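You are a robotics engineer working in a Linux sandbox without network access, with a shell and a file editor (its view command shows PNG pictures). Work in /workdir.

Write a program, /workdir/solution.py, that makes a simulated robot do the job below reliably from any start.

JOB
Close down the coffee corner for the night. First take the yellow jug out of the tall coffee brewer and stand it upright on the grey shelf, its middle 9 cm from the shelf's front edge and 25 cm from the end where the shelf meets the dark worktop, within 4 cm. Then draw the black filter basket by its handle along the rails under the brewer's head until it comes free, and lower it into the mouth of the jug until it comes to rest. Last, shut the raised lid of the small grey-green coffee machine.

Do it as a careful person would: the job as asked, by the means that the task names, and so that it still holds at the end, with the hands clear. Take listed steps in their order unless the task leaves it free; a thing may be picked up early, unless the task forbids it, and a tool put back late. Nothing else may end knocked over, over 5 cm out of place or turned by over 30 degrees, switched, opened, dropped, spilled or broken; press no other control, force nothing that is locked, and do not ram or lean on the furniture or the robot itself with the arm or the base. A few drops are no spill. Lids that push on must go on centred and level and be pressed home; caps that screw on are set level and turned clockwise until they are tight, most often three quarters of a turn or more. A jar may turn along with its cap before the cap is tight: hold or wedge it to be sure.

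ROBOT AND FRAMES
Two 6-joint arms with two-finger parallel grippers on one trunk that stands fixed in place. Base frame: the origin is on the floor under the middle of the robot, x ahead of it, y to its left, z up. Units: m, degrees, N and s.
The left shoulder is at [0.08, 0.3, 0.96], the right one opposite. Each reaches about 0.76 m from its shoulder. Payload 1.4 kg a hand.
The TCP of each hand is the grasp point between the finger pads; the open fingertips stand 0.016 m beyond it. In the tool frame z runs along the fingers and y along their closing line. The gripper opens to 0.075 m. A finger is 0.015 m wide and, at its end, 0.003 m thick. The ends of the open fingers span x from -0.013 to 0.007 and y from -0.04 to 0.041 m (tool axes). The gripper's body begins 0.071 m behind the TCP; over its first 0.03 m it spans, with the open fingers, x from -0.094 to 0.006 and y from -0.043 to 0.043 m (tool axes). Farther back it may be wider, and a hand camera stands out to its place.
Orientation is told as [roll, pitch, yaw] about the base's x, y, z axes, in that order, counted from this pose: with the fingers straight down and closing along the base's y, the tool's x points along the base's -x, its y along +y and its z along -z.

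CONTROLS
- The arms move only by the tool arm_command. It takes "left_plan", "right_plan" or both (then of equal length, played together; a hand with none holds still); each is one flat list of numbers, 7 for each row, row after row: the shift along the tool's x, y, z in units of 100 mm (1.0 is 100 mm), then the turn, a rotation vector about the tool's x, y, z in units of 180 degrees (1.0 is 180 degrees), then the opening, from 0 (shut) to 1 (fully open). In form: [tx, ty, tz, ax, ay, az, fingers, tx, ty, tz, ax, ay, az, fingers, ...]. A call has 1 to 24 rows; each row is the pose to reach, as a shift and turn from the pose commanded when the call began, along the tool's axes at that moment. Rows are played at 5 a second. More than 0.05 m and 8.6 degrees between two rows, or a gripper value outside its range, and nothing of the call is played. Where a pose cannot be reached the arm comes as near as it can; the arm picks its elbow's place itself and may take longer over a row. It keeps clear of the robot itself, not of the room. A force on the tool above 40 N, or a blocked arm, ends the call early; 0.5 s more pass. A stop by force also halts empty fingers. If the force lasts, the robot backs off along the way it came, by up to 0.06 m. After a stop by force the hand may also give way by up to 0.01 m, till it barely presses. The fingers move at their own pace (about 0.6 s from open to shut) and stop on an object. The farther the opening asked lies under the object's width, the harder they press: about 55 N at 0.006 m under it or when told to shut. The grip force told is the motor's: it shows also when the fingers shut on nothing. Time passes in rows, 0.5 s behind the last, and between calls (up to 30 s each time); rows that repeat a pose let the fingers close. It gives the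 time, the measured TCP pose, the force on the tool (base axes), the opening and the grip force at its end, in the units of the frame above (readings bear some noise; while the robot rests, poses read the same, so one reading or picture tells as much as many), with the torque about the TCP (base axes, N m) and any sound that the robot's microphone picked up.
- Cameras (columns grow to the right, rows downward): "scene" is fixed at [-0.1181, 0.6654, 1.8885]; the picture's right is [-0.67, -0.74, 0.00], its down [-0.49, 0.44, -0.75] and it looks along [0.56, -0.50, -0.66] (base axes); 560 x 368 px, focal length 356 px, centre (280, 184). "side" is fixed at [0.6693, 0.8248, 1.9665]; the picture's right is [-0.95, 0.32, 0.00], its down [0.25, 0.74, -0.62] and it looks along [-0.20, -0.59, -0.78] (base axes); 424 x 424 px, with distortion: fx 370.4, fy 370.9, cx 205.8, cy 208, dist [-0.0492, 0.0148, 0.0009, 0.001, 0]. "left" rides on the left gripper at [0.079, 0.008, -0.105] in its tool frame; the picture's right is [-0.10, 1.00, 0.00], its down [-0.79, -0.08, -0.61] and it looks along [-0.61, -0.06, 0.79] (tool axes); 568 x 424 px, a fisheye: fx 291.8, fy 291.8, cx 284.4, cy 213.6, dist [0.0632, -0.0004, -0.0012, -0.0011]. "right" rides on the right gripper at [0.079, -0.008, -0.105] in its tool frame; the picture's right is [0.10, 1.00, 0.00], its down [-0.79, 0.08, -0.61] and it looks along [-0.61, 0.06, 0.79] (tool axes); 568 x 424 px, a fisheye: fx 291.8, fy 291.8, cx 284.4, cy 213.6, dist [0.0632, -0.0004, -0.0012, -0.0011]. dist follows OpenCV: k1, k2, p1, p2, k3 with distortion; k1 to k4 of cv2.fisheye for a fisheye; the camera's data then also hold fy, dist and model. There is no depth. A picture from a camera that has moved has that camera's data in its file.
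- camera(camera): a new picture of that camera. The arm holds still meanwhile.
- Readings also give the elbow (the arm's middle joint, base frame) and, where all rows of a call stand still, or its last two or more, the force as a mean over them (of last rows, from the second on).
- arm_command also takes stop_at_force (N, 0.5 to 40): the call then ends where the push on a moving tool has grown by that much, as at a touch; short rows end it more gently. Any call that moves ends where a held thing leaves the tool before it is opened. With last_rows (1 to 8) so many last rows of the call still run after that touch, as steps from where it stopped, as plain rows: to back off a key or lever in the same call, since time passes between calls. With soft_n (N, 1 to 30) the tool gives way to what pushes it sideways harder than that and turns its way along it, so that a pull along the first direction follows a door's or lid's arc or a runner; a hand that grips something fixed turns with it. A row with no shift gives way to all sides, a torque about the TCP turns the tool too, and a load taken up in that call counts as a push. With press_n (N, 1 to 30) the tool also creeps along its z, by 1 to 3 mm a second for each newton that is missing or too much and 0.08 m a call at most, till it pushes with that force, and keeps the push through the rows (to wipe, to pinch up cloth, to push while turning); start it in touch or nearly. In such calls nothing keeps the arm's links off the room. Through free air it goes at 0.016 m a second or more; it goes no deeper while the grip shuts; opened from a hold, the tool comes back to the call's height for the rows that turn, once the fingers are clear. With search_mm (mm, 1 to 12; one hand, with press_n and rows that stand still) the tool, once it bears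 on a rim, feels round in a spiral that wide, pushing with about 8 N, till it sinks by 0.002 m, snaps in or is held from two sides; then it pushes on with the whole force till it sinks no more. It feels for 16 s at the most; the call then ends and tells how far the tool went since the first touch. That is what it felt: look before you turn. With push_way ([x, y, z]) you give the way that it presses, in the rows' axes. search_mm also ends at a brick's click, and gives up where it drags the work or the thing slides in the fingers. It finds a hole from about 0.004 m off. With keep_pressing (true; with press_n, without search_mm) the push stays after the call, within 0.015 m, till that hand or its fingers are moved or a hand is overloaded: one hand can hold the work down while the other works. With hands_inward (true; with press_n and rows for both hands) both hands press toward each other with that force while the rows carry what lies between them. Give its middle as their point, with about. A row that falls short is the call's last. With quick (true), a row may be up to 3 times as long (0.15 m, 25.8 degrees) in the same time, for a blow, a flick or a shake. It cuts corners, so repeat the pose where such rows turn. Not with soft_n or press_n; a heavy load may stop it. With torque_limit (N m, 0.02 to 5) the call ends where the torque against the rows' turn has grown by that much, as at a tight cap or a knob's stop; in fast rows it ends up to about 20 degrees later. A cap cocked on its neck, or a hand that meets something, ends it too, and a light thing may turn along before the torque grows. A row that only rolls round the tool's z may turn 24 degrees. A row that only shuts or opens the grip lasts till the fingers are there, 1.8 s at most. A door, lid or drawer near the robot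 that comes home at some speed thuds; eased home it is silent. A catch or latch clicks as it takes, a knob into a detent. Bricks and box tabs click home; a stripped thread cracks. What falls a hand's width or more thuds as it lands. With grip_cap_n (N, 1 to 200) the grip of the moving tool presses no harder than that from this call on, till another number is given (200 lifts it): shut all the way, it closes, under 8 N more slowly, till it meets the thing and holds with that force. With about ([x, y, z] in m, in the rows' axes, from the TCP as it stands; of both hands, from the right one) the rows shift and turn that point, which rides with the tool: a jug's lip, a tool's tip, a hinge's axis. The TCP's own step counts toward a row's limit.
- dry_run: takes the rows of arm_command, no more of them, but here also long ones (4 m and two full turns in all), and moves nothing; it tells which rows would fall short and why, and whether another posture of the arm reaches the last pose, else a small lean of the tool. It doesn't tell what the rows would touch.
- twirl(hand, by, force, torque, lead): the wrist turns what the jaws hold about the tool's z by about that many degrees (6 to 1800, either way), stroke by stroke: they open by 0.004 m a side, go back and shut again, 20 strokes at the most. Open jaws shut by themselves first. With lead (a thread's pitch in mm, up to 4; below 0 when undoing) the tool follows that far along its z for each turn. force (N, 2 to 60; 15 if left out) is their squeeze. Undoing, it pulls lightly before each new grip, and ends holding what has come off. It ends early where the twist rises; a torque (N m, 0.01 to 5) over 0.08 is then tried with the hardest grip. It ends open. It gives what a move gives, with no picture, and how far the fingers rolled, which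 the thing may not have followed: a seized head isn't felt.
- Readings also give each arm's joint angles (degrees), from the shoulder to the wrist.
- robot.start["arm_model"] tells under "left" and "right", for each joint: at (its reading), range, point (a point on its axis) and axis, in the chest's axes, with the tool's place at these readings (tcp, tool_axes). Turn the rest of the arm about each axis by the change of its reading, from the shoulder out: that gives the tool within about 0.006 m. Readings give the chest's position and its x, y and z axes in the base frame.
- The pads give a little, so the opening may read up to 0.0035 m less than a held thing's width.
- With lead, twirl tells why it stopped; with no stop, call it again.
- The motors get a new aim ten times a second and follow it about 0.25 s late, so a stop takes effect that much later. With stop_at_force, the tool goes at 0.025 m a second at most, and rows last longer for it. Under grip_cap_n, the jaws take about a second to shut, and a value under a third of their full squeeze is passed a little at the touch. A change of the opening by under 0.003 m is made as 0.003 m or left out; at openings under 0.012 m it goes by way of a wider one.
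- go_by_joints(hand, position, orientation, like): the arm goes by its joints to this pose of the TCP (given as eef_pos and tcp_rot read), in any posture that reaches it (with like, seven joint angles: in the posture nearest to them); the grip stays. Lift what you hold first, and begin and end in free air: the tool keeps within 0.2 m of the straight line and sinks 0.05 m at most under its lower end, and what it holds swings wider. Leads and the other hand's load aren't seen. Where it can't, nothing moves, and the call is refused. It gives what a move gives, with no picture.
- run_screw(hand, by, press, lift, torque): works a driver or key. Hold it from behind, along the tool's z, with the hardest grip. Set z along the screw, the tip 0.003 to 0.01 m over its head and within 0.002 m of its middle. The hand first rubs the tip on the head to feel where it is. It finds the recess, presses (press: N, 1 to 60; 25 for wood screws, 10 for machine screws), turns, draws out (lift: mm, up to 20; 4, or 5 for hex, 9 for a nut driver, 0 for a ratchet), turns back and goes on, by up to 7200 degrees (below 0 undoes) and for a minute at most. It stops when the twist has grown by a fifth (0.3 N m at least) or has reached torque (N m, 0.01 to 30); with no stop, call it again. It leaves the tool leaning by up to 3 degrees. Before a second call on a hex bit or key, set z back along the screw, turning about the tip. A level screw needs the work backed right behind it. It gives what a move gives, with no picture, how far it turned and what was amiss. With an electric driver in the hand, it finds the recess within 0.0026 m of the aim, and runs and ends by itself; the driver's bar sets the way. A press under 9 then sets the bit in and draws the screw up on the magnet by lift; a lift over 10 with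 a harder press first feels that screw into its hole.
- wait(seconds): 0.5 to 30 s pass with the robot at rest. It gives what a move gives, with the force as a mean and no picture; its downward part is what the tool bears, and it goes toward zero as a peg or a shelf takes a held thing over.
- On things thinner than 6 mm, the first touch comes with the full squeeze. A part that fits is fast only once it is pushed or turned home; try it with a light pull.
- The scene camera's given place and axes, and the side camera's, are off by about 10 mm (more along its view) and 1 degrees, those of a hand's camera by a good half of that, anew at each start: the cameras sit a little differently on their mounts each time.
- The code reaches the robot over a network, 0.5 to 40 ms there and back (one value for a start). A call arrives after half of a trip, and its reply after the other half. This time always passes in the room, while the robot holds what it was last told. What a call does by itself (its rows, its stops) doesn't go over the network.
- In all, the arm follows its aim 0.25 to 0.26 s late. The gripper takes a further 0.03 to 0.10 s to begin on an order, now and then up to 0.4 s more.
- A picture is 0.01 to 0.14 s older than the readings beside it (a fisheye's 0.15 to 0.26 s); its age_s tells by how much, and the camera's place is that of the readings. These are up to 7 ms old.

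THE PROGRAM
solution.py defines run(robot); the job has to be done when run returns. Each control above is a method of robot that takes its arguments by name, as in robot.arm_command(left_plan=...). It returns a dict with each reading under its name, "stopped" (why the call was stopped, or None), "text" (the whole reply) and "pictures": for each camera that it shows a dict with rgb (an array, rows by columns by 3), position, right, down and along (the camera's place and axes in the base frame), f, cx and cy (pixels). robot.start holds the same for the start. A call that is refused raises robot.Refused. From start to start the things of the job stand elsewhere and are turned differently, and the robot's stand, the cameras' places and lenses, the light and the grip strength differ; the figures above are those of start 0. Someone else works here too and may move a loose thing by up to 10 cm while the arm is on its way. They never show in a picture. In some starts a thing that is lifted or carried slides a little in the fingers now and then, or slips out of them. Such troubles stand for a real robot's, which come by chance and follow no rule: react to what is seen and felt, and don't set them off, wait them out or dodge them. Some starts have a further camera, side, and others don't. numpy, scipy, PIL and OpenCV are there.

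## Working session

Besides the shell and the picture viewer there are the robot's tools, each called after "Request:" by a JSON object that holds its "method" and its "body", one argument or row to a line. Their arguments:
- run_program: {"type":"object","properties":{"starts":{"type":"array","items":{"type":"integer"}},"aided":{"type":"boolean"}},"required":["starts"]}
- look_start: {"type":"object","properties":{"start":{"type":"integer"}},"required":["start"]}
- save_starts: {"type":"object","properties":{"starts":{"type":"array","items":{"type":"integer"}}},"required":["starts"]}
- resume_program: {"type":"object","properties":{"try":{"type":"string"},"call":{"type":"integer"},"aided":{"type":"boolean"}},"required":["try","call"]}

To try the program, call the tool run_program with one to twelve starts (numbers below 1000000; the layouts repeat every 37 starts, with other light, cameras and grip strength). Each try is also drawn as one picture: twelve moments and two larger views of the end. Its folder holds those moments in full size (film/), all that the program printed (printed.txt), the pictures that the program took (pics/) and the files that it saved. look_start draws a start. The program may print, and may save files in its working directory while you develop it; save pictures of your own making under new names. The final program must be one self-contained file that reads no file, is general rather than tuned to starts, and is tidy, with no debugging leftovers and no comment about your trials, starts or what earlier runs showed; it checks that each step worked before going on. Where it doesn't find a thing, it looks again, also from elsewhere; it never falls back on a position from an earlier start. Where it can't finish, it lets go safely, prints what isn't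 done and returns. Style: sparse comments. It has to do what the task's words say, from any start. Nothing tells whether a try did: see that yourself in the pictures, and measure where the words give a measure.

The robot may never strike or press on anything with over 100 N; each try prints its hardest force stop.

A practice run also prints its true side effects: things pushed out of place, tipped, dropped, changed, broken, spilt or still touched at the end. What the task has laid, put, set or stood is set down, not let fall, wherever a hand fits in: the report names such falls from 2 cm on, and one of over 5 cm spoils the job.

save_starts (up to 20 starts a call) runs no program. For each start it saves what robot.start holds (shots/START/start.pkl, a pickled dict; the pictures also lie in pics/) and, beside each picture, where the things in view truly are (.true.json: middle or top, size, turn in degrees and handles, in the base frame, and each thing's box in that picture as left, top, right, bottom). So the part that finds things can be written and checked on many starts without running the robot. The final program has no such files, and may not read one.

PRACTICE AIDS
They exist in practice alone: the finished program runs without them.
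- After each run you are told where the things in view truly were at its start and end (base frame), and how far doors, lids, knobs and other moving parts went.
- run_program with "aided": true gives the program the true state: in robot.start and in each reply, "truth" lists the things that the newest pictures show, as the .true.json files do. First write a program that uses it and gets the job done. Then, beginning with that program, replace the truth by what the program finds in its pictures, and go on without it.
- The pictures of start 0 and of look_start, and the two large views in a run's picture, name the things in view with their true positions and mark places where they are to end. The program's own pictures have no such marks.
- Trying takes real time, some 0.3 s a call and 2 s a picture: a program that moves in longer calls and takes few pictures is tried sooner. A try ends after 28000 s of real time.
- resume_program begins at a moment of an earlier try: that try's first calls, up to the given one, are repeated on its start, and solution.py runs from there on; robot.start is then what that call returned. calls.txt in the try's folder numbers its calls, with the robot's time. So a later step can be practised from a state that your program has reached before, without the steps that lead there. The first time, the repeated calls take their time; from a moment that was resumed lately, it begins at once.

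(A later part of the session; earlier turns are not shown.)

```bash
cd /workdir && cat src/c_hand.py src/d_plan.py
```

```text
from b_see import *


class Hand:
    """One arm. Its readings are off a little; the offset is learnt anew from each look at the corner."""

    def __init__(self, robot, name, origin):
        self.robot, self.name, self.origin = robot, name, origin
        self.side = 1 if name == 'left' else -1
        self.base = np.array([0.06, 0.3 * self.side, 0.96]) - origin
        self.shift, self.turn = np.zeros(3), np.eye(3)
        self.read(robot.start)
        self.aim, self.grip, self.load, self.clicked = self.reading, self.opening, None, False
        self.mount = camera_mount(robot.start['pictures'][name], self.side, self.opening)

    def read(self, reply):
        turn = Rotation.from_euler('xyz', reply[self.name + '_tcp_rot'], degrees=True).as_matrix()
        self.reading = pose(reply[self.name + '_eef_pos'] - self.origin, turn @ DOWN)
        self.opening = reply[self.name + '_opening']

    @property
    def T(self):
        return self.true(self.reading)

    @property
    def held(self):
        return self.T @ self.load.frame

    def near_base(self, azimuth):
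        return tool(self.base + 0.26 * heading(azimuth) + 0.19 * Z, azimuth, 50)

    def true(self, reading):
        return pose(reading[:3, 3] + self.shift, self.turn @ reading[:3, :3])

    def as_read(self, T):
        reading = np.array(T)
        reading[..., :3, :3], reading[..., :3, 3] = self.turn.T @ T[..., :3, :3], T[..., :3, 3] - self.shift
        return reading

    def commands(self, poses, load):
        return self.as_read(poses) if load is None else braced(self.base, self.as_read(poses), load)

    def room_left(self, poses, load=None):
        return posture(self.base, self.commands(poses, load))[0]

    def balls(self, poses, opening):
        """The fingers, and the rest of the arm, as balls."""
        joints = posture(self.base + self.shift, poses)[1]
        return placed(poses, finger_balls(opening)), np.concatenate([placed(poses, palm_balls(opening)), arm_balls(joints)], 1)

    def play(self, aims):
        for first in range(0, len(aims), 24):
            rows = inverse(self.aim) @ aims[first:first + 24]
            plan = np.c_[10 * rows[:, :3, 3], Rotation.from_matrix(rows[:, :3, :3]).as_rotvec() / np.pi,
                         np.full(len(rows), min(self.grip / FULL_OPENING, 1))]
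            try:
                reply = self.robot.arm_command(**{self.name + '_plan': plan.ravel().tolist()})
            except self.robot.Refused as refusal:
                raise Setback(f'the {self.name} arm would not move ({refusal})')
            self.read(reply)
            self.clicked |= 'click' in reply['text']
            stopped = reply['stopped'] or ('out of reach' in reply['text'] and 'out of reach')
            self.aim = self.reading if stopped else aims[first:first + 24][-1]
            if stopped:
                raise Setback(f'the {self.name} arm was stopped ({stopped})')

    def command(self, way, step=0.02, turn=5, rest=2):
        aims = between([self.aim, *way], step, turn)
        self.play(np.concatenate([aims] + [aims[-1:]] * rest))

    def move(self, *way, **pace):
        self.command(self.commands(np.array(way), self.load), **pace)

    def settle(self, target, within=0.002):
        """Works off the friction and sag that keep the tool from its target."""
        wanted = self.as_read(target)
        for _ in range(2):
            distance, angle = gap(self.reading, wanted)
            if distance > 0.04 or angle > 9:
                raise Setback(f'the {self.name} hand is held up')
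            if distance < within and angle < 500 * within:
                return
            shift, turn = (wanted - self.reading)[:3, 3], wanted[:3, :3] @ self.reading[:3, :3].T
            self.command([pose(self.aim[:3, 3] + shift, turn @ self.aim[:3, :3])])

        self.grip = opening
        self.play(np.array([self.aim] * 4))

    def holds(self, grip):
        return self.grip == 0 and grip.width[0] < self.opening < grip.width[1]

    def look(self):
        view = Camera(self.robot.camera(camera=self.name)['pictures'][self.name], self.mount)
        for part in hand_parts(self.side, self.opening):
            view.blot(part)
        return view.at(self.T @ self.mount)

    def align(self, view, shape, spread=(0.007, 0.03)):
        """Learns the readings' offset from where the corner shows in a picture; gives the match and the corrected view."""
        match, fitted = locate(shape, view, view.grey, np.repeat(spread, 3), self.T[:3, 3])
        if match < 0.4:
            return match, view
        T = fitted.T @ inverse(self.mount)
        self.shift, self.turn = T[:3, 3] - self.reading[:3, 3], T[:3, :3] @ self.reading[:3, :3].T
        return match, fitted
from c_hand import *

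TURNS = np.arange(-150, 151, 10)


def loop_grips(deep):
    """Grips on the upright bar of the jug's handle, in the jug's frame: deep ones, or with the fingertips only."""
    asides = range(-110, 111, 10) if deep else [sign * aside for aside in range(90, 121, 4) for sign in (1, -1)]
    for aside, dip, height in itertools.product(asides, (0, 10, 20), (0.125, 0.09)):
        T = tool((LOOP_R, 0, height), 180 + aside, dip) @ pose((0.006 if deep else -0.006) * Z)
        way, opening = [backed(T, 0.08), T], 0.05 if abs(aside) < 50 else 0.038 if deep else 0.03
        poses = between(way, 0.01)
        room = clearance(placed(poses, np.r_[palm_balls(opening), finger_balls(opening)]), to_jug).min()
        if room > (0.002 if deep else -0.002):
            yield Grip('loop', way, opening, (0.011, 0.019), min(room, 0.008) + 0.1 * height - 0.0001 * dip - 0.005 * (not deep))


def rim_grips():
    """Slanting pinches on the jug's wall, good enough to turn it where it stands. The steeper, the firmer."""
    for angle, side, (dip, merit) in itertools.product(range(0, 360, 10), (1, -1), ((15, -0.02), (20, 0), (25, 0.005), (35, 0.01))):
        s, c = np.sin(np.radians(dip)), np.cos(np.radians(dip))
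        depth, azimuth = 0.05 * s, angle - 90 * side
        tip, rear = 0.016 * c + 0.008 * s, 0.016 * c - 0.006 * s - depth * c / s
        radius = (JUG_R + np.sqrt((JUG_R - JUG_WALL) ** 2 - (tip - rear) ** 2 / 4)) / 2
        T = tool(radius * heading(angle) - (tip + rear) / 2 * heading(azimuth) + (JUG_H - depth + 0.016 * s + 0.006 * c) * Z, azimuth, dip)
        if clearance(placed(T[None], finger_balls(0.036)), to_jug_loop)[0] > 0.015:
            yield Grip('rim', [shifted(backed(T, 0.09), 0.01 * Z), shifted(backed(T, 0.03), 0.007 * Z), T], 0.036, (0.003, 0.02), merit)


def basket_grips():
    """Grips on the basket's handle, in the basket's frame: from both sides, or from above and below."""
    poses = [(tool((-0.119, 0, -0.002), 0, dip), 0.002 - 0.0001 * abs(dip - 5)) for dip in range(-20, 21, 5)]
    poses += [(tool((-0.123, 0, 0), aside, 0, roll), -0.00002 * abs(aside)) for aside in range(-60, 61, 10) for roll in (90, -90)]
    return [Grip('handle', [backed(T, 0.055), T], 0.048, (0.01, 0.028), merit) for T, merit in poses]


def strung(*corners, step=0.03):
    return between([pose(p) for p in corners], step)[:, :3, 3]


class Planner:
    """What is known of the room, and ways for the hands through it."""

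    def __init__(self, hands):
        self.hands, self.lid, self.basket, self.jug = hands, 60, pose(BASKET_HOME), None

    def other(self, hand):
        return self.hands[self.hands[0] is hand]

    def home(self, hand):
        return hand.near_base(bearing(JUG_GOAL - hand.base) + 25 if hand.side > 0 else -35)

    def leeway(self, hand, poses, opening, load=None, touching=()):
        """For each tool pose, the room to the arm's limits and the gap to the nearest obstacle."""
        room = hand.room_left(poses, load)
        gaps, usable = np.full(len(poses), -1.0), room > 0
        if not usable.any():
            return room, gaps
        own = np.concatenate(hand.balls(poses[usable], opening), 1)
        held = own[:, :0] if load is None else placed(poses[usable] @ load.frame, load.balls)
        balls = np.concatenate([own, held], 1)
        found = [clearance(own, to_floors), clearance(balls, to_furniture)]
        for name, distance, frame in (('lid', to_lid, lid_pose(self.lid)), ('basket', to_basket, self.basket), ('jug', to_jug, self.jug)):
            if frame is not None and name not in (*touching, *(load.names if load else ())):
                found.append(clearance(balls, distance, frame))
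        other = self.other(hand)
        centres = other.balls(self.home(other)[None], 0.04)[1][0, :, :3]
        found.append(clearance(balls, lambda P: KDTree(centres).query(P, distance_upper_bound=0.15)[0] - 0.045))
        gaps[usable] = np.min(found, 0)
        return room, gaps

    def route(self, hand, goal):
        """A way for an empty hand: straight if that is free, else the shortest through a web of free poses."""
        start, opening = hand.T, max(hand.opening, hand.grip)
        room, gaps = self.leeway(hand, np.array([start, goal]), opening)
        ends = np.array([start[:3, 3], goal[:3, 3]])

        def free(A, B):
            poses = between([A, B], 0.015, 6)
            away = norm(poses[:, None, :3, 3] - ends)
            has_room, has_gap = self.leeway(hand, poses, opening)
            needed = np.minimum((gaps - 0.004 + 0.1 * away).min(1), 0.025)
            return has_room.min() > min(4, room.min() - 1) and np.all(has_gap > needed)

        if free(start, goal):
            return [goal]
        random = np.random.default_rng(0)
        line = np.concatenate([between([start, goal], 0.01)] + [[start, goal]] * 4)
        vias = [pose(T[:3, 3] + scale * random.normal(0, 0.08, 3), rot(unit(random.normal(size=3)), scale * 25) @ T[:3, :3])
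                for T, scale in zip(random.choice(line, 1500), random.uniform(0.15, 1.5, 1500))]
        vias = np.array([hand.near_base(azimuth) for azimuth in range(-80, 81, 10)] + vias)
        has_room, has_gap = self.leeway(hand, vias, opening)
        nodes = np.concatenate([[start, goal], vias[(has_room > 10) & (has_gap > 0.03)][:250]])
        features = np.c_[nodes[:, :3, 3], 0.12 * nodes[:, :3, :3].reshape(-1, 9)]
        lengths, checked = norm(features[:, None] - features) ** 2 + 0.015, set()
        for _ in range(300):
            came, path = dijkstra(lengths, indices=1, return_predecessors=True)[1], [0]
            while path[-1] > 1 or len(path) == 1:
                path.append(came[path[-1]])
            if path[-1] < 0:
                break
            for a, b in set(zip(path, path[1:])) - checked:
                if free(nodes[a], nodes[b]):
                    checked.add((a, b))
                else:
                    lengths[a, b] = lengths[b, a] = np.inf
            if checked.issuperset(zip(path, path[1:])):
                return list(nodes[path[1:]])
        raise Setback(f'the {hand.name} hand has no free way')

    def usable_grips(self, name, grips, least, count):
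        """For each hand, the best grips that it can take where the thing is now, as (score, hand, grip)."""
        choices = []
        for hand in self.hands:
            found = []
            for grip in grips:
                ends = getattr(self, name) @ np.array(grip.way)
                if hand.room_left(ends).min() > 8:
                    room, gaps = self.leeway(hand, between([ends[0], *ends], 0.02), grip.opening, touching=(name,))
                    if room.min() > 8 and gaps.min() > least:
                        found.append((min(gaps.min(), 0.02) + 0.0003 * min(room.min(), 25) + grip.merit, hand, grip))
            choices += sorted(found, key=lambda choice: -choice[0])[:count]
        return choices

    def strain(self, hand, poses, opening, load=None, touching=()):
        room, gaps = self.leeway(hand, poses, opening, load, touching)
        strain = np.maximum(1 - gaps / 0.025, 0) ** 2 + np.maximum(1 - room / 25, 0) ** 2
        return np.where((room > 5) & (gaps > 0.002), strain, np.inf)

    def steer(self, hand, grip, load, yaw, places, final_cost):
        """Takes a held thing upright through the places, turning it as the arm needs; gives the cost and its poses."""
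        def turned(spots):
            frames = np.tile(np.array([pose(R=rot(Z, yaw + turn)) for turn in TURNS]), (len(spots), 1, 1))
            frames[:, :3, 3] = np.repeat(spots, len(TURNS), 0)
            return frames

        ending = final_cost(yaw + TURNS) + self.strain(hand, turned(places[-1:]) @ grip.way[0], grip.opening, touching=load.names)
        if np.isinf(ending.min()):
            return np.inf, None
        spots, index = np.unique(places, axis=0, return_inverse=True)
        strains = self.strain(hand, turned(spots) @ inverse(load.frame), 0.02, load).reshape(len(spots), -1)
        total, came = np.where(TURNS == 0, 0, np.inf), []
        for costs in (strains / np.bincount(index.ravel())[:, None] ** 0.5)[index.ravel()]:
            options = np.array([np.r_[np.inf, total[:-1]] + 0.02, total, np.r_[total[1:], np.inf] + 0.02])
            total = options.min(0) + costs
            came.append(options.argmin(0) - 1)
        total = total + ending
        if np.isinf(total.min()):
            return np.inf, None
        ks = [total.argmin()]
        for steps in came[::-1]:
            ks.append(ks[-1] + steps[ks[-1]])
        turns = np.convolve(np.pad(TURNS[ks[::-1]], 1, 'edge'), np.ones(3) / 3, 'valid')[1:]
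        return total.min(), [pose(place, rot(Z, yaw + turn)) for place, turn in zip(places, turns)]

    def best_carry(self, name, choices, make_load, places, final_cost=np.zeros_like):
        """Of the (score, hand, grip) choices, the one with the cheapest carry: the cost, hand, grip and the thing's poses."""
        best, yaw = (np.inf, None, None, None), bearing(getattr(self, name)[:3, 0])
        for score, hand, grip in choices:
            cost, frames = self.steer(hand, grip, make_load(grip.way[-1]), yaw, places, final_cost)
            if cost - 200 * score < best[0]:
                best = cost - 200 * score, hand, grip, frames
        return best
```

```bash
cd /workdir && cat src/e_job.py
```

```text
from d_plan import *

STANDING = [0.006, 0.006, 0.001, 0.004, 0.004, 0.1]
HELD = [0.004, 0.004, 0.006, 0.05, 0.05, 0.05]
DRAWN = BASKET_HOME - 0.15 * X
HOVER = 0.115
FORCES = (12, 20, 28, 34, 40)


def persist(step, tries):
    for left in reversed(range(tries)):
        try:
            return step()
        except Setback as trouble:
            if not left:
                raise
            print(f'Trying again, as {trouble}.')


class Job(Planner):
    def __init__(self, robot):
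        cameras = [Camera(picture) for name, picture in robot.start['pictures'].items() if name in ('scene', 'side')]
        origin = max((find_corner(camera, np.array([0.43, 0.56, SHELF_HEIGHT]), 0.3) for camera in cameras), key=lambda fit: fit[0])[1]
        origin[2] = SHELF_HEIGHT
        super().__init__([Hand(robot, name, origin) for name in ('left', 'right')])
        self.busy, self.lodged = None, None

    def room(self):
        basket_in = self.basket is not None and norm(self.basket[:3, 3] - BASKET_HOME) < 0.006
        return corner_shape(self.lid, basket_in).behind(self.jug, None if basket_in else self.basket)

    def see(self, hand):
        return hand.align(hand.look(), self.room())[1]

    def get_bearings(self):
        for hand in self.hands:
            hand.move(shifted(hand.T, (-0.02, 0, 0.07)), step=0.03, rest=0)
            for aside in (0, 15, -15):
                hand.move(hand.near_base(bearing((0.15, -0.62, 0) - hand.base) + aside), step=0.03, turn=7)
                match, view = hand.align(hand.look(), self.room(), (0.02, 0.03))
                if match > 0.48:
                    break
            else:
                raise Setback('the coffee corner is not to be seen')
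            self.lid = lid_angle(view, self.lid)
            hand.move(self.home(hand), step=0.035, turn=8, rest=0)

    def go(self, hand, goal):
        """Takes an empty hand to a pose in free air, once the other is out of the way."""
        if self.busy not in (None, hand):
            self.park()
        self.busy = hand
        hand.move(*self.route(hand, goal), step=0.03, turn=7)

    def park(self):
        if self.busy:
            self.go(self.busy, self.home(self.busy))
            self.busy = None

    def grasp(self, hand, frame, grip):
        for T in frame @ np.array(grip.way):
            hand.move(T, step=0.012)
            hand.settle(T)
        hand.set_grip(0)
        if not hand.holds(grip):
            raise Setback(f'the fingers missed the {grip.part}')

    def let_go(self, hand, grip):
        hand.load = None
        hand.set_grip(grip.opening)
        way = between(hand.T @ inverse(grip.way[-1]) @ np.array(grip.way[::-1]), 0.012)
        way = way[np.cumprod(hand.room_left(way) > 1) > 0]
        if len(way):
            hand.move(*way, step=0.016)

    def bear(self, hand, frames, step=0.016, turn=4, within=None):
        """Takes what is held through these poses of its own."""
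        way = np.array(frames) @ inverse(hand.load.frame)
        hand.move(*way, step=step, turn=turn)
        if within:
            hand.settle(way[-1], within)

    def set_down(self, hand, frame):
        """Lowers what is held till the hand no longer sags under it; gives its pose."""
        T, load = frame @ inverse(hand.load.frame), hand.load
        hand.move(T, step=0.005, rest=0)
        hand.load = None
        try:
            for _ in range(4):
                hand.move(T, step=0.004, turn=1)
                sag = T[2, 3] - hand.T[2, 3]
                if sag < 0.006:
                    return hand.T @ load.frame
                T = shifted(T, -sag * Z)
        finally:
            hand.load = load
        raise Setback(f'the {load.names[0]} finds no support')

    def note_jug(self, foot, yaw):
        self.jug = pose((*foot[:2], ground(foot)), rot(Z, yaw))
        if self.lodged is not None:
            self.basket = self.jug @ self.lodged

    def vantages(self, place):
        hands = sorted(self.hands, key=lambda hand: norm(hand.base - place))
        for azimuth, distance in ((20, 0.2), (-20, 0.2), (None, None), (-40, 0.24), (40, 0.24)):
            if azimuth is None:
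                choices = [(hands[1], hands[1].near_base(bearing(place - hands[1].base)))]
            else:
                spot = place * [1, 1, 0] - distance * heading(azimuth)
                choices = [(hand, tool(spot + (0.1 + 0.004 * dip) * Z, azimuth, dip)) for hand in hands for dip in (42, 35, 28)]
            yield from itertools.islice((choice for choice in choices if self.strain(choice[0], choice[1][None], FULL_OPENING)[0] < 0.4), 1)

    def sight_jug(self, view, around):
        """Where the foot of the standing jug is, if the picture shows it."""
        jug = pose(spot_jug(view, around, 0.2)[1])
        match, jug = fit_jug(view, jug, [0.008, 0.008, 0.001, 0.004, 0.004, 0.001], basket=None if self.lodged is None else shifted(self.basket, jug[:3, 3] - self.jug[:3, 3]))
        return jug[:3, 3] if match > 0.45 else None

    def survey(self):
        """Finds the standing jug from two sides, and from more while its handle stays out of sight."""
        places = [np.array([0.12, BREWER_Y, 0]), JUG_GOAL]
        if self.jug is not None:
            places.sort(key=lambda place: norm(place - self.jug[:3, 3]))
        for place in places:
            feet, weights, votes = [], [], 0
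            for hand, T in self.vantages(place):
                hand.grip = FULL_OPENING
                self.go(hand, T)
                view = self.see(hand)
                foot = self.sight_jug(view, place)
                if foot is None:
                    continue
                if feet and norm(foot - self.jug[:3, 3]) > 0.015:
                    feet, weights = [], []
                feet, weights = feet + [foot], weights + [norm(view.eye - foot) ** -4]
                votes = votes + loop_votes(view, foot, corner_shape(self.lid, False))
                self.note_jug(np.average(feet, 0, weights), loop_bearing(votes))
                if len(feet) > 1 and votes.max() > 3:
                    break
            if feet:
                return
        raise Setback('the jug is not to be found standing')

    def refit_jug(self, view, loop):
        match, jug = fit_jug(view, self.jug, STANDING, loop, basket=None if self.lodged is None else self.basket)
        distance, angle = gap(jug, self.jug)
        if match < 0.4 or distance > 0.02 or angle > 20:
            raise Setback('the jug is not where it was')
        self.note_jug(jug[:3, 3], bearing(jug[:3, 0]))

    def feel_jug(self, hand, grip):
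        """Learns from a picture how the jug sits in the hand."""
        if not hand.holds(grip):
            raise Setback('the jug has slipped out')
        basket = None if self.lodged is None else hand.held @ self.lodged
        match, jug = fit_jug(hand.look(), hand.held, HELD, about=inverse(hand.load.frame)[:3, 3], basket=basket)
        if match > 0.42:
            hand.load = hand.load._replace(frame=inverse(hand.T) @ jug)

    def jug_load(self, grip):
        return jug_load(grip, self.lodged)

    def plan_jug(self):
        """A carry to the goal if a hand can make it; else a turn of the jug that brings its handle to the front."""
        foot, deep = self.jug[:3, 3], list(loop_grips(True))
        corners = [foot + 0.015 * Z, JUG_GOAL + 0.03 * Z, JUG_GOAL + 0.015 * Z]
        if foot[1] < MACHINE_Y:
            corners[1:1] = (-0.04, 0.3 * foot[1] + 0.7 * (BREWER_Y + 0.03), 0.06), (-0.04, -0.5, 0.06)
        _, hand, grip, frames = self.best_carry('jug', self.usable_grips('jug', deep, 0.012, 5), self.jug_load, strung(*corners))
        if hand:
            aim = JUG_GOAL - 0.013 * frames[-1][:3, 0] - frames[-1][:3, 3]
            return hand, grip, frames[:-1] + [shifted(frames[-1], aim * [1, 1, 0])]
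        spots = [(0.045, BREWER_Y + 0.005, 0), (0.07, BREWER_Y + 0.005, 0)] if foot[1] < MACHINE_Y else [JUG_GOAL] * 2
        out, rest = np.array(spots) + (foot[2] + 0.007) * Z
        places = np.r_[strung(foot + 0.007 * Z, out, step=0.02), [out] * 9, [rest] * 2]
        choices = self.usable_grips('jug', [*deep, *loop_grips(False), *rim_grips()], 0.004, 20)
        _, hand, grip, frames = self.best_carry('jug', choices, self.jug_load, places, lambda yaw: 0.1 * np.maximum(abs(wrap(yaw - 150)) - 15, 0))
        if hand:
            return hand, grip, frames
        raise Setback('no hand can get at the jug')

    def stand_jug(self, hand, frame):
        self.note_jug(frame[:3, 3], bearing(frame[:3, 0]))
        self.set_down(hand, self.jug)

    def move_jug(self):
        hand, grip, frames = self.plan_jug()
        hand.grip = grip.opening
        self.go(hand, self.jug @ grip.way[0])
        self.refit_jug(self.see(hand), grip.part == 'loop')
        frames.insert(0, shifted(self.jug, (frames[0][2, 3] - self.jug[2, 3]) * Z))
        try:
            self.grasp(hand, self.jug, grip)
            hand.load = self.jug_load(inverse(self.jug) @ hand.T)
            self.feel_jug(hand, grip)
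            self.bear(hand, frames[:1], 0.005, 1, within=0.006)
            for leg in (frames[1:6], frames[6:-3], frames[-3:]):
                self.feel_jug(hand, grip)
                self.bear(hand, leg)
            self.feel_jug(hand, grip)
            self.stand_jug(hand, frames[-1])
        except Setback:
            if hand.load and hand.holds(grip):
                reached = np.argmin([np.dot(gap(hand.held, frame), (1, 0.002)) for frame in frames])
                way = frames[reached::-1] if reached < len(frames) - 6 else frames[reached:]
                self.bear(hand, way)
                self.stand_jug(hand, way[-1])
            elif hand.load:
                self.note_jug(hand.held[:3, 3], bearing(hand.held[:3, 0]))
            raise
        finally:
            self.let_go(hand, grip)

    def jug_error(self):
        """How far the jug's middle, taken between its axis and its handle, is from the goal."""
        return norm(carry(self.jug, 0.013 * X) - JUG_GOAL)

    def shelve_jug(self, within=0.018):
        for _ in range(5):
            self.survey()
            if self.jug_error() < within:
                return
            self.move_jug()
        raise Setback('the jug does not get to its place')

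    def plan_basket(self):
        low, mouth = DRAWN - 0.04 * Z, carry(self.jug, JUG_H * Z)

        def can_draw(hand, grip):
            poses = between([pose(p) @ grip.way[-1] for p in (self.basket[:3, 3], DRAWN, low)], 0.01)
            return np.isfinite(self.strain(hand, poses, 0.02, touching=('basket',))).all()

        choices = [choice for choice in self.usable_grips('basket', basket_grips(), 0.004, 40) if can_draw(*choice[1:])]
        places = strung(low, (-0.04, -0.65, 0.33), (-0.02, -0.45, 0.32), mouth + HOVER * Z)
        descent = strung(mouth + HOVER * Z, mouth + 0.012 * Z)
        _, hand, grip, frames = self.best_carry('basket', choices[:6] + choices[-3:], basket_load, np.r_[places, descent])
        if not hand:
            raise Setback('no hand can carry the basket')
        return hand, grip, [pose(low)] + frames[:len(places)], frames[-1][:3, :3]

    def refit_basket(self, view):
        match, basket = fit_basket(view, self.basket, [0.02, 0.002, 0.002, 0.01, 0.01, 0.01], ears=False)
        if match < 0.35:
            raise Setback('the basket is not to be seen in its rails')
        self.basket = pose((min(basket[0, 3], BASKET_HOME[0]), *BASKET_HOME[1:]))

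    def feel_basket(self, hand, grip, view):
        """Learns from a picture how the basket sits in the hand."""
        if not hand.holds(grip):
            raise Setback('the basket has slipped out')
        match, basket = fit_basket(view, hand.held, [0.005, 0.002, 0.002, 0.03, 0.05, 0.03], about=inverse(hand.load.frame)[:3, 3], jug=self.jug)
        if match > 0.42:
            hand.load = hand.load._replace(frame=inverse(hand.T) @ basket)

    def draw_basket(self, hand, grip):
        self.grasp(hand, self.basket, grip)
        hand.load = basket_load(inverse(self.basket) @ hand.T)
        try:
            self.bear(hand, [pose(DRAWN)], 0.008)
            self.feel_basket(hand, grip, hand.look())
        finally:
            self.basket = pose((min(hand.held[0, 3], BASKET_HOME[0]), *BASKET_HOME[1:]))
        self.bear(hand, [pose(DRAWN)], 0.008, within=0.005)
        self.basket = None

    def watch_jug(self, hand):
        """The idle hand looks whether the jug still stands where it did."""
        for aside in (25, 45):
            hand.move(hand.near_base(bearing(JUG_GOAL - hand.base) + aside * hand.side), step=0.03, turn=7)
            foot = self.sight_jug(self.see(hand), self.jug[:3, 3])
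            if foot is not None:
                break
        hand.move(self.home(hand), step=0.035, turn=8, rest=0)
        if foot is None:
            raise Setback('the jug is not to be seen on the shelf')
        if norm(foot - self.jug[:3, 3]) > 0.015:
            self.note_jug(foot, bearing(self.jug[:3, 0]))

    def lower_basket(self, hand, grip, turn):
        def above(height):
            return pose(carry(self.jug, (JUG_H + height) * Z) - 0.004 * turn[:, 0], turn)

        self.bear(hand, [above(HOVER)])
        self.watch_jug(self.other(hand))
        self.basket = hand.held
        self.feel_basket(hand, grip, self.see(hand))
        self.basket = None
        self.bear(hand, [above(HOVER - 0.02)], within=0.006)
        self.bear(hand, [above(0.055)], 0.008)
        view = hand.look()
        self.feel_basket(hand, grip, view)
        match, jug = fit_jug(view, self.jug, [0.008, 0.008, 0.004, 0.01, 0.01, 0.001], about=JUG_H * Z, basket=hand.held)
        if match > 0.45:
            self.note_jug(carry(jug, JUG_H * Z), bearing(self.jug[:3, 0]))
        self.bear(hand, [above(0.04)], 0.008, within=0.004)
        basket = self.set_down(hand, above(-0.006))
        if gap(basket, above(0.003))[0] > 0.022:
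            raise Setback('the basket does not sink into the jug')
        self.lodged = inverse(self.jug) @ above(0)
        self.basket = above(0)

    def move_basket(self):
        if self.basket is None:
            raise Setback('the basket has been lost')
        hand, grip, frames, turn = self.plan_basket()
        hand.grip = grip.opening
        self.go(hand, self.basket @ grip.way[0])
        self.refit_basket(self.see(hand))
        try:
            self.draw_basket(hand, grip)
            self.bear(hand, frames[:1], 0.008)
            self.bear(hand, frames[1:])
            persist(lambda: self.lower_basket(hand, grip, turn), 3)
        finally:
            self.let_go(hand, grip)

    def lid_way(self, hand, azimuth):
        """Narrow fingers over the lid's tab and down along its arc. They point up a little, more where the reach is short."""
        way = []
        for angle, lift in [(self.lid, 0.014)] + [(angle, -0.003) for angle in np.linspace(self.lid, 0, 9)]:
            edge = carry(lid_pose(angle), TAB_EDGE) + lift * Z
            poses = np.array([tool(edge, azimuth, dip) @ pose((-0.007, 0, 0.02 - angle / 3000)) for dip in range(-6, -36, -1)])
            way.append(poses[np.argmax(hand.room_left(poses) > 7)])
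        return np.array([shifted(way[0], -0.08 * heading(azimuth))] + way)

    def press(self, hand, T, force):
        """Winds the soft arm up against what lies under the fingers and eases off again, all in one call."""
        shares = np.r_[np.linspace(0.1, 1, 10), 1, 1, np.linspace(0.9, 0, 10), 0]
        try:
            hand.play(np.concatenate([hand.commands(T[None], Load((), np.eye(4), None, (0, 0, -0.02), -force * share)) for share in shares]))
        except Setback:
            hand.move(T, step=0.01)

    def shut_lid(self):
        options = []
        for hand, azimuth in itertools.product(self.hands, range(-40, 41, 5)):
            way = self.lid_way(hand, azimuth)
            if self.leeway(hand, way, 0.014, touching=('lid',))[1].min() > 0.022:
                options.append((way[2, 2, 2] + 0.002 * abs(azimuth), hand, azimuth))
        if not options:
            raise Setback('no hand reaches the lid')
        _, hand, azimuth = min(options, key=lambda option: option[0])
        hand.grip = 0.014
        self.go(hand, self.lid_way(hand, azimuth)[0])
        self.lid = lid_angle(self.see(hand), self.lid)
        way, hand.clicked = self.lid_way(hand, azimuth), False
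        try:
            hand.move(*way[:2], step=0.012)
            hand.move(*way[2:], step=0.007, turn=2)
            for force in FORCES:
                if not hand.clicked:
                    self.press(hand, way[-1], force)
        finally:
            hand.move(shifted(hand.T, 0.02 * Z), shifted(hand.T, 0.03 * Z - 0.11 * heading(azimuth)), step=0.015)
        self.lid = 0
        self.lid = lid_angle(self.see(hand), 0)
        if self.lid > 6 or not hand.clicked:
            raise Setback('the lid has not latched')


def run(robot):
    undone = ['the jug on its place on the shelf', 'the basket in the jug', 'the lid shut']
    job = None
    try:
        job = Job(robot)
        job.get_bearings()
        persist(job.shelve_jug, 6)
        undone.pop(0)
        persist(job.move_basket, 4)
        persist(lambda: job.shelve_jug(0.024), 3)
        undone.pop(0)
        persist(job.shut_lid, 3)
        undone.pop(0)
    except Setback as trouble:
        print(f'Giving up, as {trouble}. Not done: {"; ".join(undone)}.')
    if job:
        try:
            persist(job.park, 2)
        except Setback as trouble:
            print(f'The hands are not drawn back, as {trouble}.')
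```

```bash
cd /workdir && sed -n 60,190p src/b_see.py
```

```text
        if len(points):
            hull = cv2.convexHull(self.project(points).astype(np.int32))
            self.blind = self.blind.copy()
            cv2.fillConvexPoly(self.blind, hull, 1)
            cv2.polylines(self.blind, [hull], True, 1, 8)

    def sensitivity(self, points, about):
        uv = self.project(points)
        return np.stack([(self.nudged(1e-4 * e, about).project(points) - uv) / 1e-4 for e in np.eye(6)], -1)


class Shape:
    """Edges to look for in a picture, with the solids that hide them. Shade is 1 for light, -1 for dark, 0 for either.

    Of a plain shape, which is all of one colour, only the silhouette counts.
    """
    CORNER, MARK, LEFT, RIGHT = range(4)

    def __init__(self, step, plain=False):
        self.step, self.plain, self.edges, self.boxes, self.drums, self.screen = step, plain, np.zeros((0, 15)), [], [], None

    def add(self, points, along, a, b, radius, shade, kind):
        columns = [np.broadcast_to(v, points.shape) for v in (points, along, a, b)]
        self.edges = np.r_[self.edges, np.column_stack(columns + [np.broadcast_to(v, len(points)) for v in (radius, shade, kind)])]

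    def shares(self, length):
        count = max(2, round(length / self.step))
        return (np.arange(count) + 0.5) / count

    def line(self, p, q, a, shade, b=None, radius=0, sparse=1):
        p, q = np.array(p, float), np.array(q, float)
        points = p + (q - p) * self.shares(norm(q - p) / sparse)[:, None]
        self.add(points, unit(q - p), a, a if b is None else b, radius, shade, self.MARK if b is None else self.CORNER)

    def rod(self, p, q, radius, shade):
        points = p + np.subtract(q, p) * self.shares(norm(np.subtract(q, p)))[:, None]
        for kind in (self.LEFT, self.RIGHT):
            self.add(points, unit(np.subtract(q, p)), 0, 0, radius, shade, kind)

    def block(self, lo, hi, frame=np.eye(4), inset=0.0015):
        self.boxes.append((inverse(frame), np.add(lo, inset), np.subtract(hi, inset)))

    def box(self, lo, hi, shade, radius=0, frame=np.eye(4)):
        centre, half, R = carry(frame, np.add(lo, hi) / 2), np.subtract(hi, lo) / 2 - radius, frame[:3, :3]
        for i, u, v in itertools.product(range(3), (-1, 1), (-1, 1)):
            j, k = (i + 1) % 3, (i + 2) % 3
            middle = centre + u * half[j] * R[:, j] + v * half[k] * R[:, k]
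            if half[i] > 0.004:
                self.line(middle - half[i] * R[:, i], middle + half[i] * R[:, i], u * R[:, j], shade, v * R[:, k], radius)
        self.block(lo, hi, frame, 0.0015 + 0.3 * radius)

    def ring(self, centre, size, axis, shade, face=None, radius=0, facing=None):
        angles = 2 * np.pi * self.shares(max(2 * np.pi * size, 12 * self.step))[:, None]
        first = unit(np.cross(axis, [0.1, 1, 0.2]))
        out = np.cos(angles) * first + np.sin(angles) * np.cross(axis, first)
        a = out if facing is None else facing
        self.add(centre + (size - radius) * out, np.cross(axis, out), a, a if face is None else face, radius, shade,
                 self.MARK if face is None else self.CORNER)

    def drum(self, x, y, z0, z1, r0, r1, shade, foot=False, top=False, radius=0):
        share = self.shares(z1 - z0)
        for kind in (self.LEFT, self.RIGHT):
            self.add([x, y, z0] + (z1 - z0) * share[:, None] * Z, Z, (r1 - r0) / (z1 - z0) * X, 0, r0 + (r1 - r0) * share, shade, kind)
        if foot:
            self.ring((x, y, z0 + radius), r0, Z, shade, -Z, radius)
        if top:
            self.ring((x, y, z1 - radius), r1, Z, shade, Z, radius)
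        self.drums.append((x, y, z0 + 0.002 + 0.6 * radius, z1 - 0.002, r0 - 0.002, r1 - 0.002))

    def behind(self, jug=None, basket=None):
        """Lets the jug and the basket, at these poses, hide a part of the shape."""
        self.screen = Shape(1)
        if jug is not None:
            x, y, z = carry(jug, JUG_H * Z)
            self.screen.drums.append((x, y, z - JUG_H, z + 0.003, JUG_R + 0.004, JUG_R + 0.004))
        if basket is not None:
            x, y, z = basket[:3, 3]
            self.screen.drums.append((x, y, z - 0.074, z + 0.016, 0.032, 0.069))
            for box in (HANDLE_BOX, EARS_BOX):
                self.screen.block(*box, basket, -0.003)
        return self

    def hidden(self, eye, points):
        ray = points - eye
        reach, hidden = np.inf if self.plain else 1 - 0.004 / norm(ray), np.zeros(ray.shape[:-1], bool)
        for frame, lo, hi in self.boxes:
            start, d = carry(frame, eye), ray @ frame[:3, :3].T + 1e-12
            t0, t1 = (lo - start) / d, (hi - start) / d
            enter, leave = np.minimum(t0, t1).max(-1), np.maximum(t0, t1).min(-1)
            hidden |= (enter < leave) & (leave > 0) & (enter < reach)
        for x, y, z0, z1, r0, r1 in self.drums:
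            start, flat, rise = eye[:2] - [x, y], ray[..., :2], ray[..., 2] + 1e-12
            t0, t1 = (z0 - eye[2]) / rise, (z1 - eye[2]) / rise
            enter, leave = np.maximum(np.minimum(t0, t1), 0), np.minimum(np.maximum(t0, t1), reach)
            t = np.clip(-(flat @ start) / (dot(flat, flat) + 1e-12), enter, leave)
            hidden |= (enter < leave) & (norm(start + t[..., None] * flat) < r0 + (r1 - r0) * (eye[2] + t * rise - z0) / (z1 - z0))
        return hidden | self.screen.hidden(eye, points) if self.screen else hidden

    def seen(self, camera):
        """The visible outline: points, their pixels, outward normals in the picture and shades."""
        core, along, a, b = np.split(self.edges[:, :12], 4, 1)
        radius, shade, kind = self.edges[:, 12:].T
        ray, curved = core - camera.eye, kind >= self.LEFT
        out = unit(np.cross(along, ray))
        out *= np.where(curved, np.where(kind == self.LEFT, 1, -1), np.sign(dot(out, a + b)))[:, None]
        flat = ray - dot(ray, along)[:, None] * along
        lean = np.clip(radius / (norm(flat) + 1e-9), 0, 0.9)[:, None]
        out = out * np.sqrt(1 - lean ** 2) - unit(flat) * lean
        points, along = core + radius[:, None] * out, along + (curved * a[:, 0])[:, None] * out
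        uv = camera.project(points)
        tangent = camera.project(points + 0.002 * along) - uv
        normal = unit(tangent[:, ::-1] * [-1, 1])
        normal *= np.sign(dot(normal, camera.project(points + 0.002 * out) - uv))[:, None]
        good = (kind != self.CORNER) | ((dot(out, a) > 0) & (dot(out, b) > 0))
        good &= camera.shows(uv) & (unit(ray) @ camera.T[:3, 2] > 0.3) & (norm(tangent) * norm(ray) > 0.0005 * camera.focal[0])
        good[good] = ~self.hidden(camera.eye, points[good])
        return points[good], uv[good], normal[good], shade[good]


def find_edges(image, uv, normal, shade, reach):
    """Along each normal, how far off the likeliest edge is and how clear it is."""
    steps = np.arange(-reach - 2, reach + 3)
    profile = 0
    for aside in (-1.5, 0, 1.5):
        grid = (uv[:, None] + steps[:, None] * normal[:, None] + aside * normal[:, None, ::-1] * [-1, 1] - 0.5).astype(np.float32)
        profile = profile + cv2.remap(image, grid[..., 0], grid[..., 1], cv2.INTER_LINEAR, borderMode=cv2.BORDER_REPLICATE) / 3
    drop = profile[:, :-2] - profile[:, 2:]
    drop = np.where(shade[:, None] == 0, abs(drop), drop * shade[:, None])
    contrast = drop[:, 1:-1] / (profile[:, 2:-2] + 25)
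    peak = (drop[:, 1:-1] >= drop[:, :-2]) & (drop[:, 1:-1] > drop[:, 2:])
    score = np.where(peak, np.tanh(contrast / 0.25), 0) * np.exp(-0.5 * (steps[2:-2] / (0.8 * reach)) ** 2)
```

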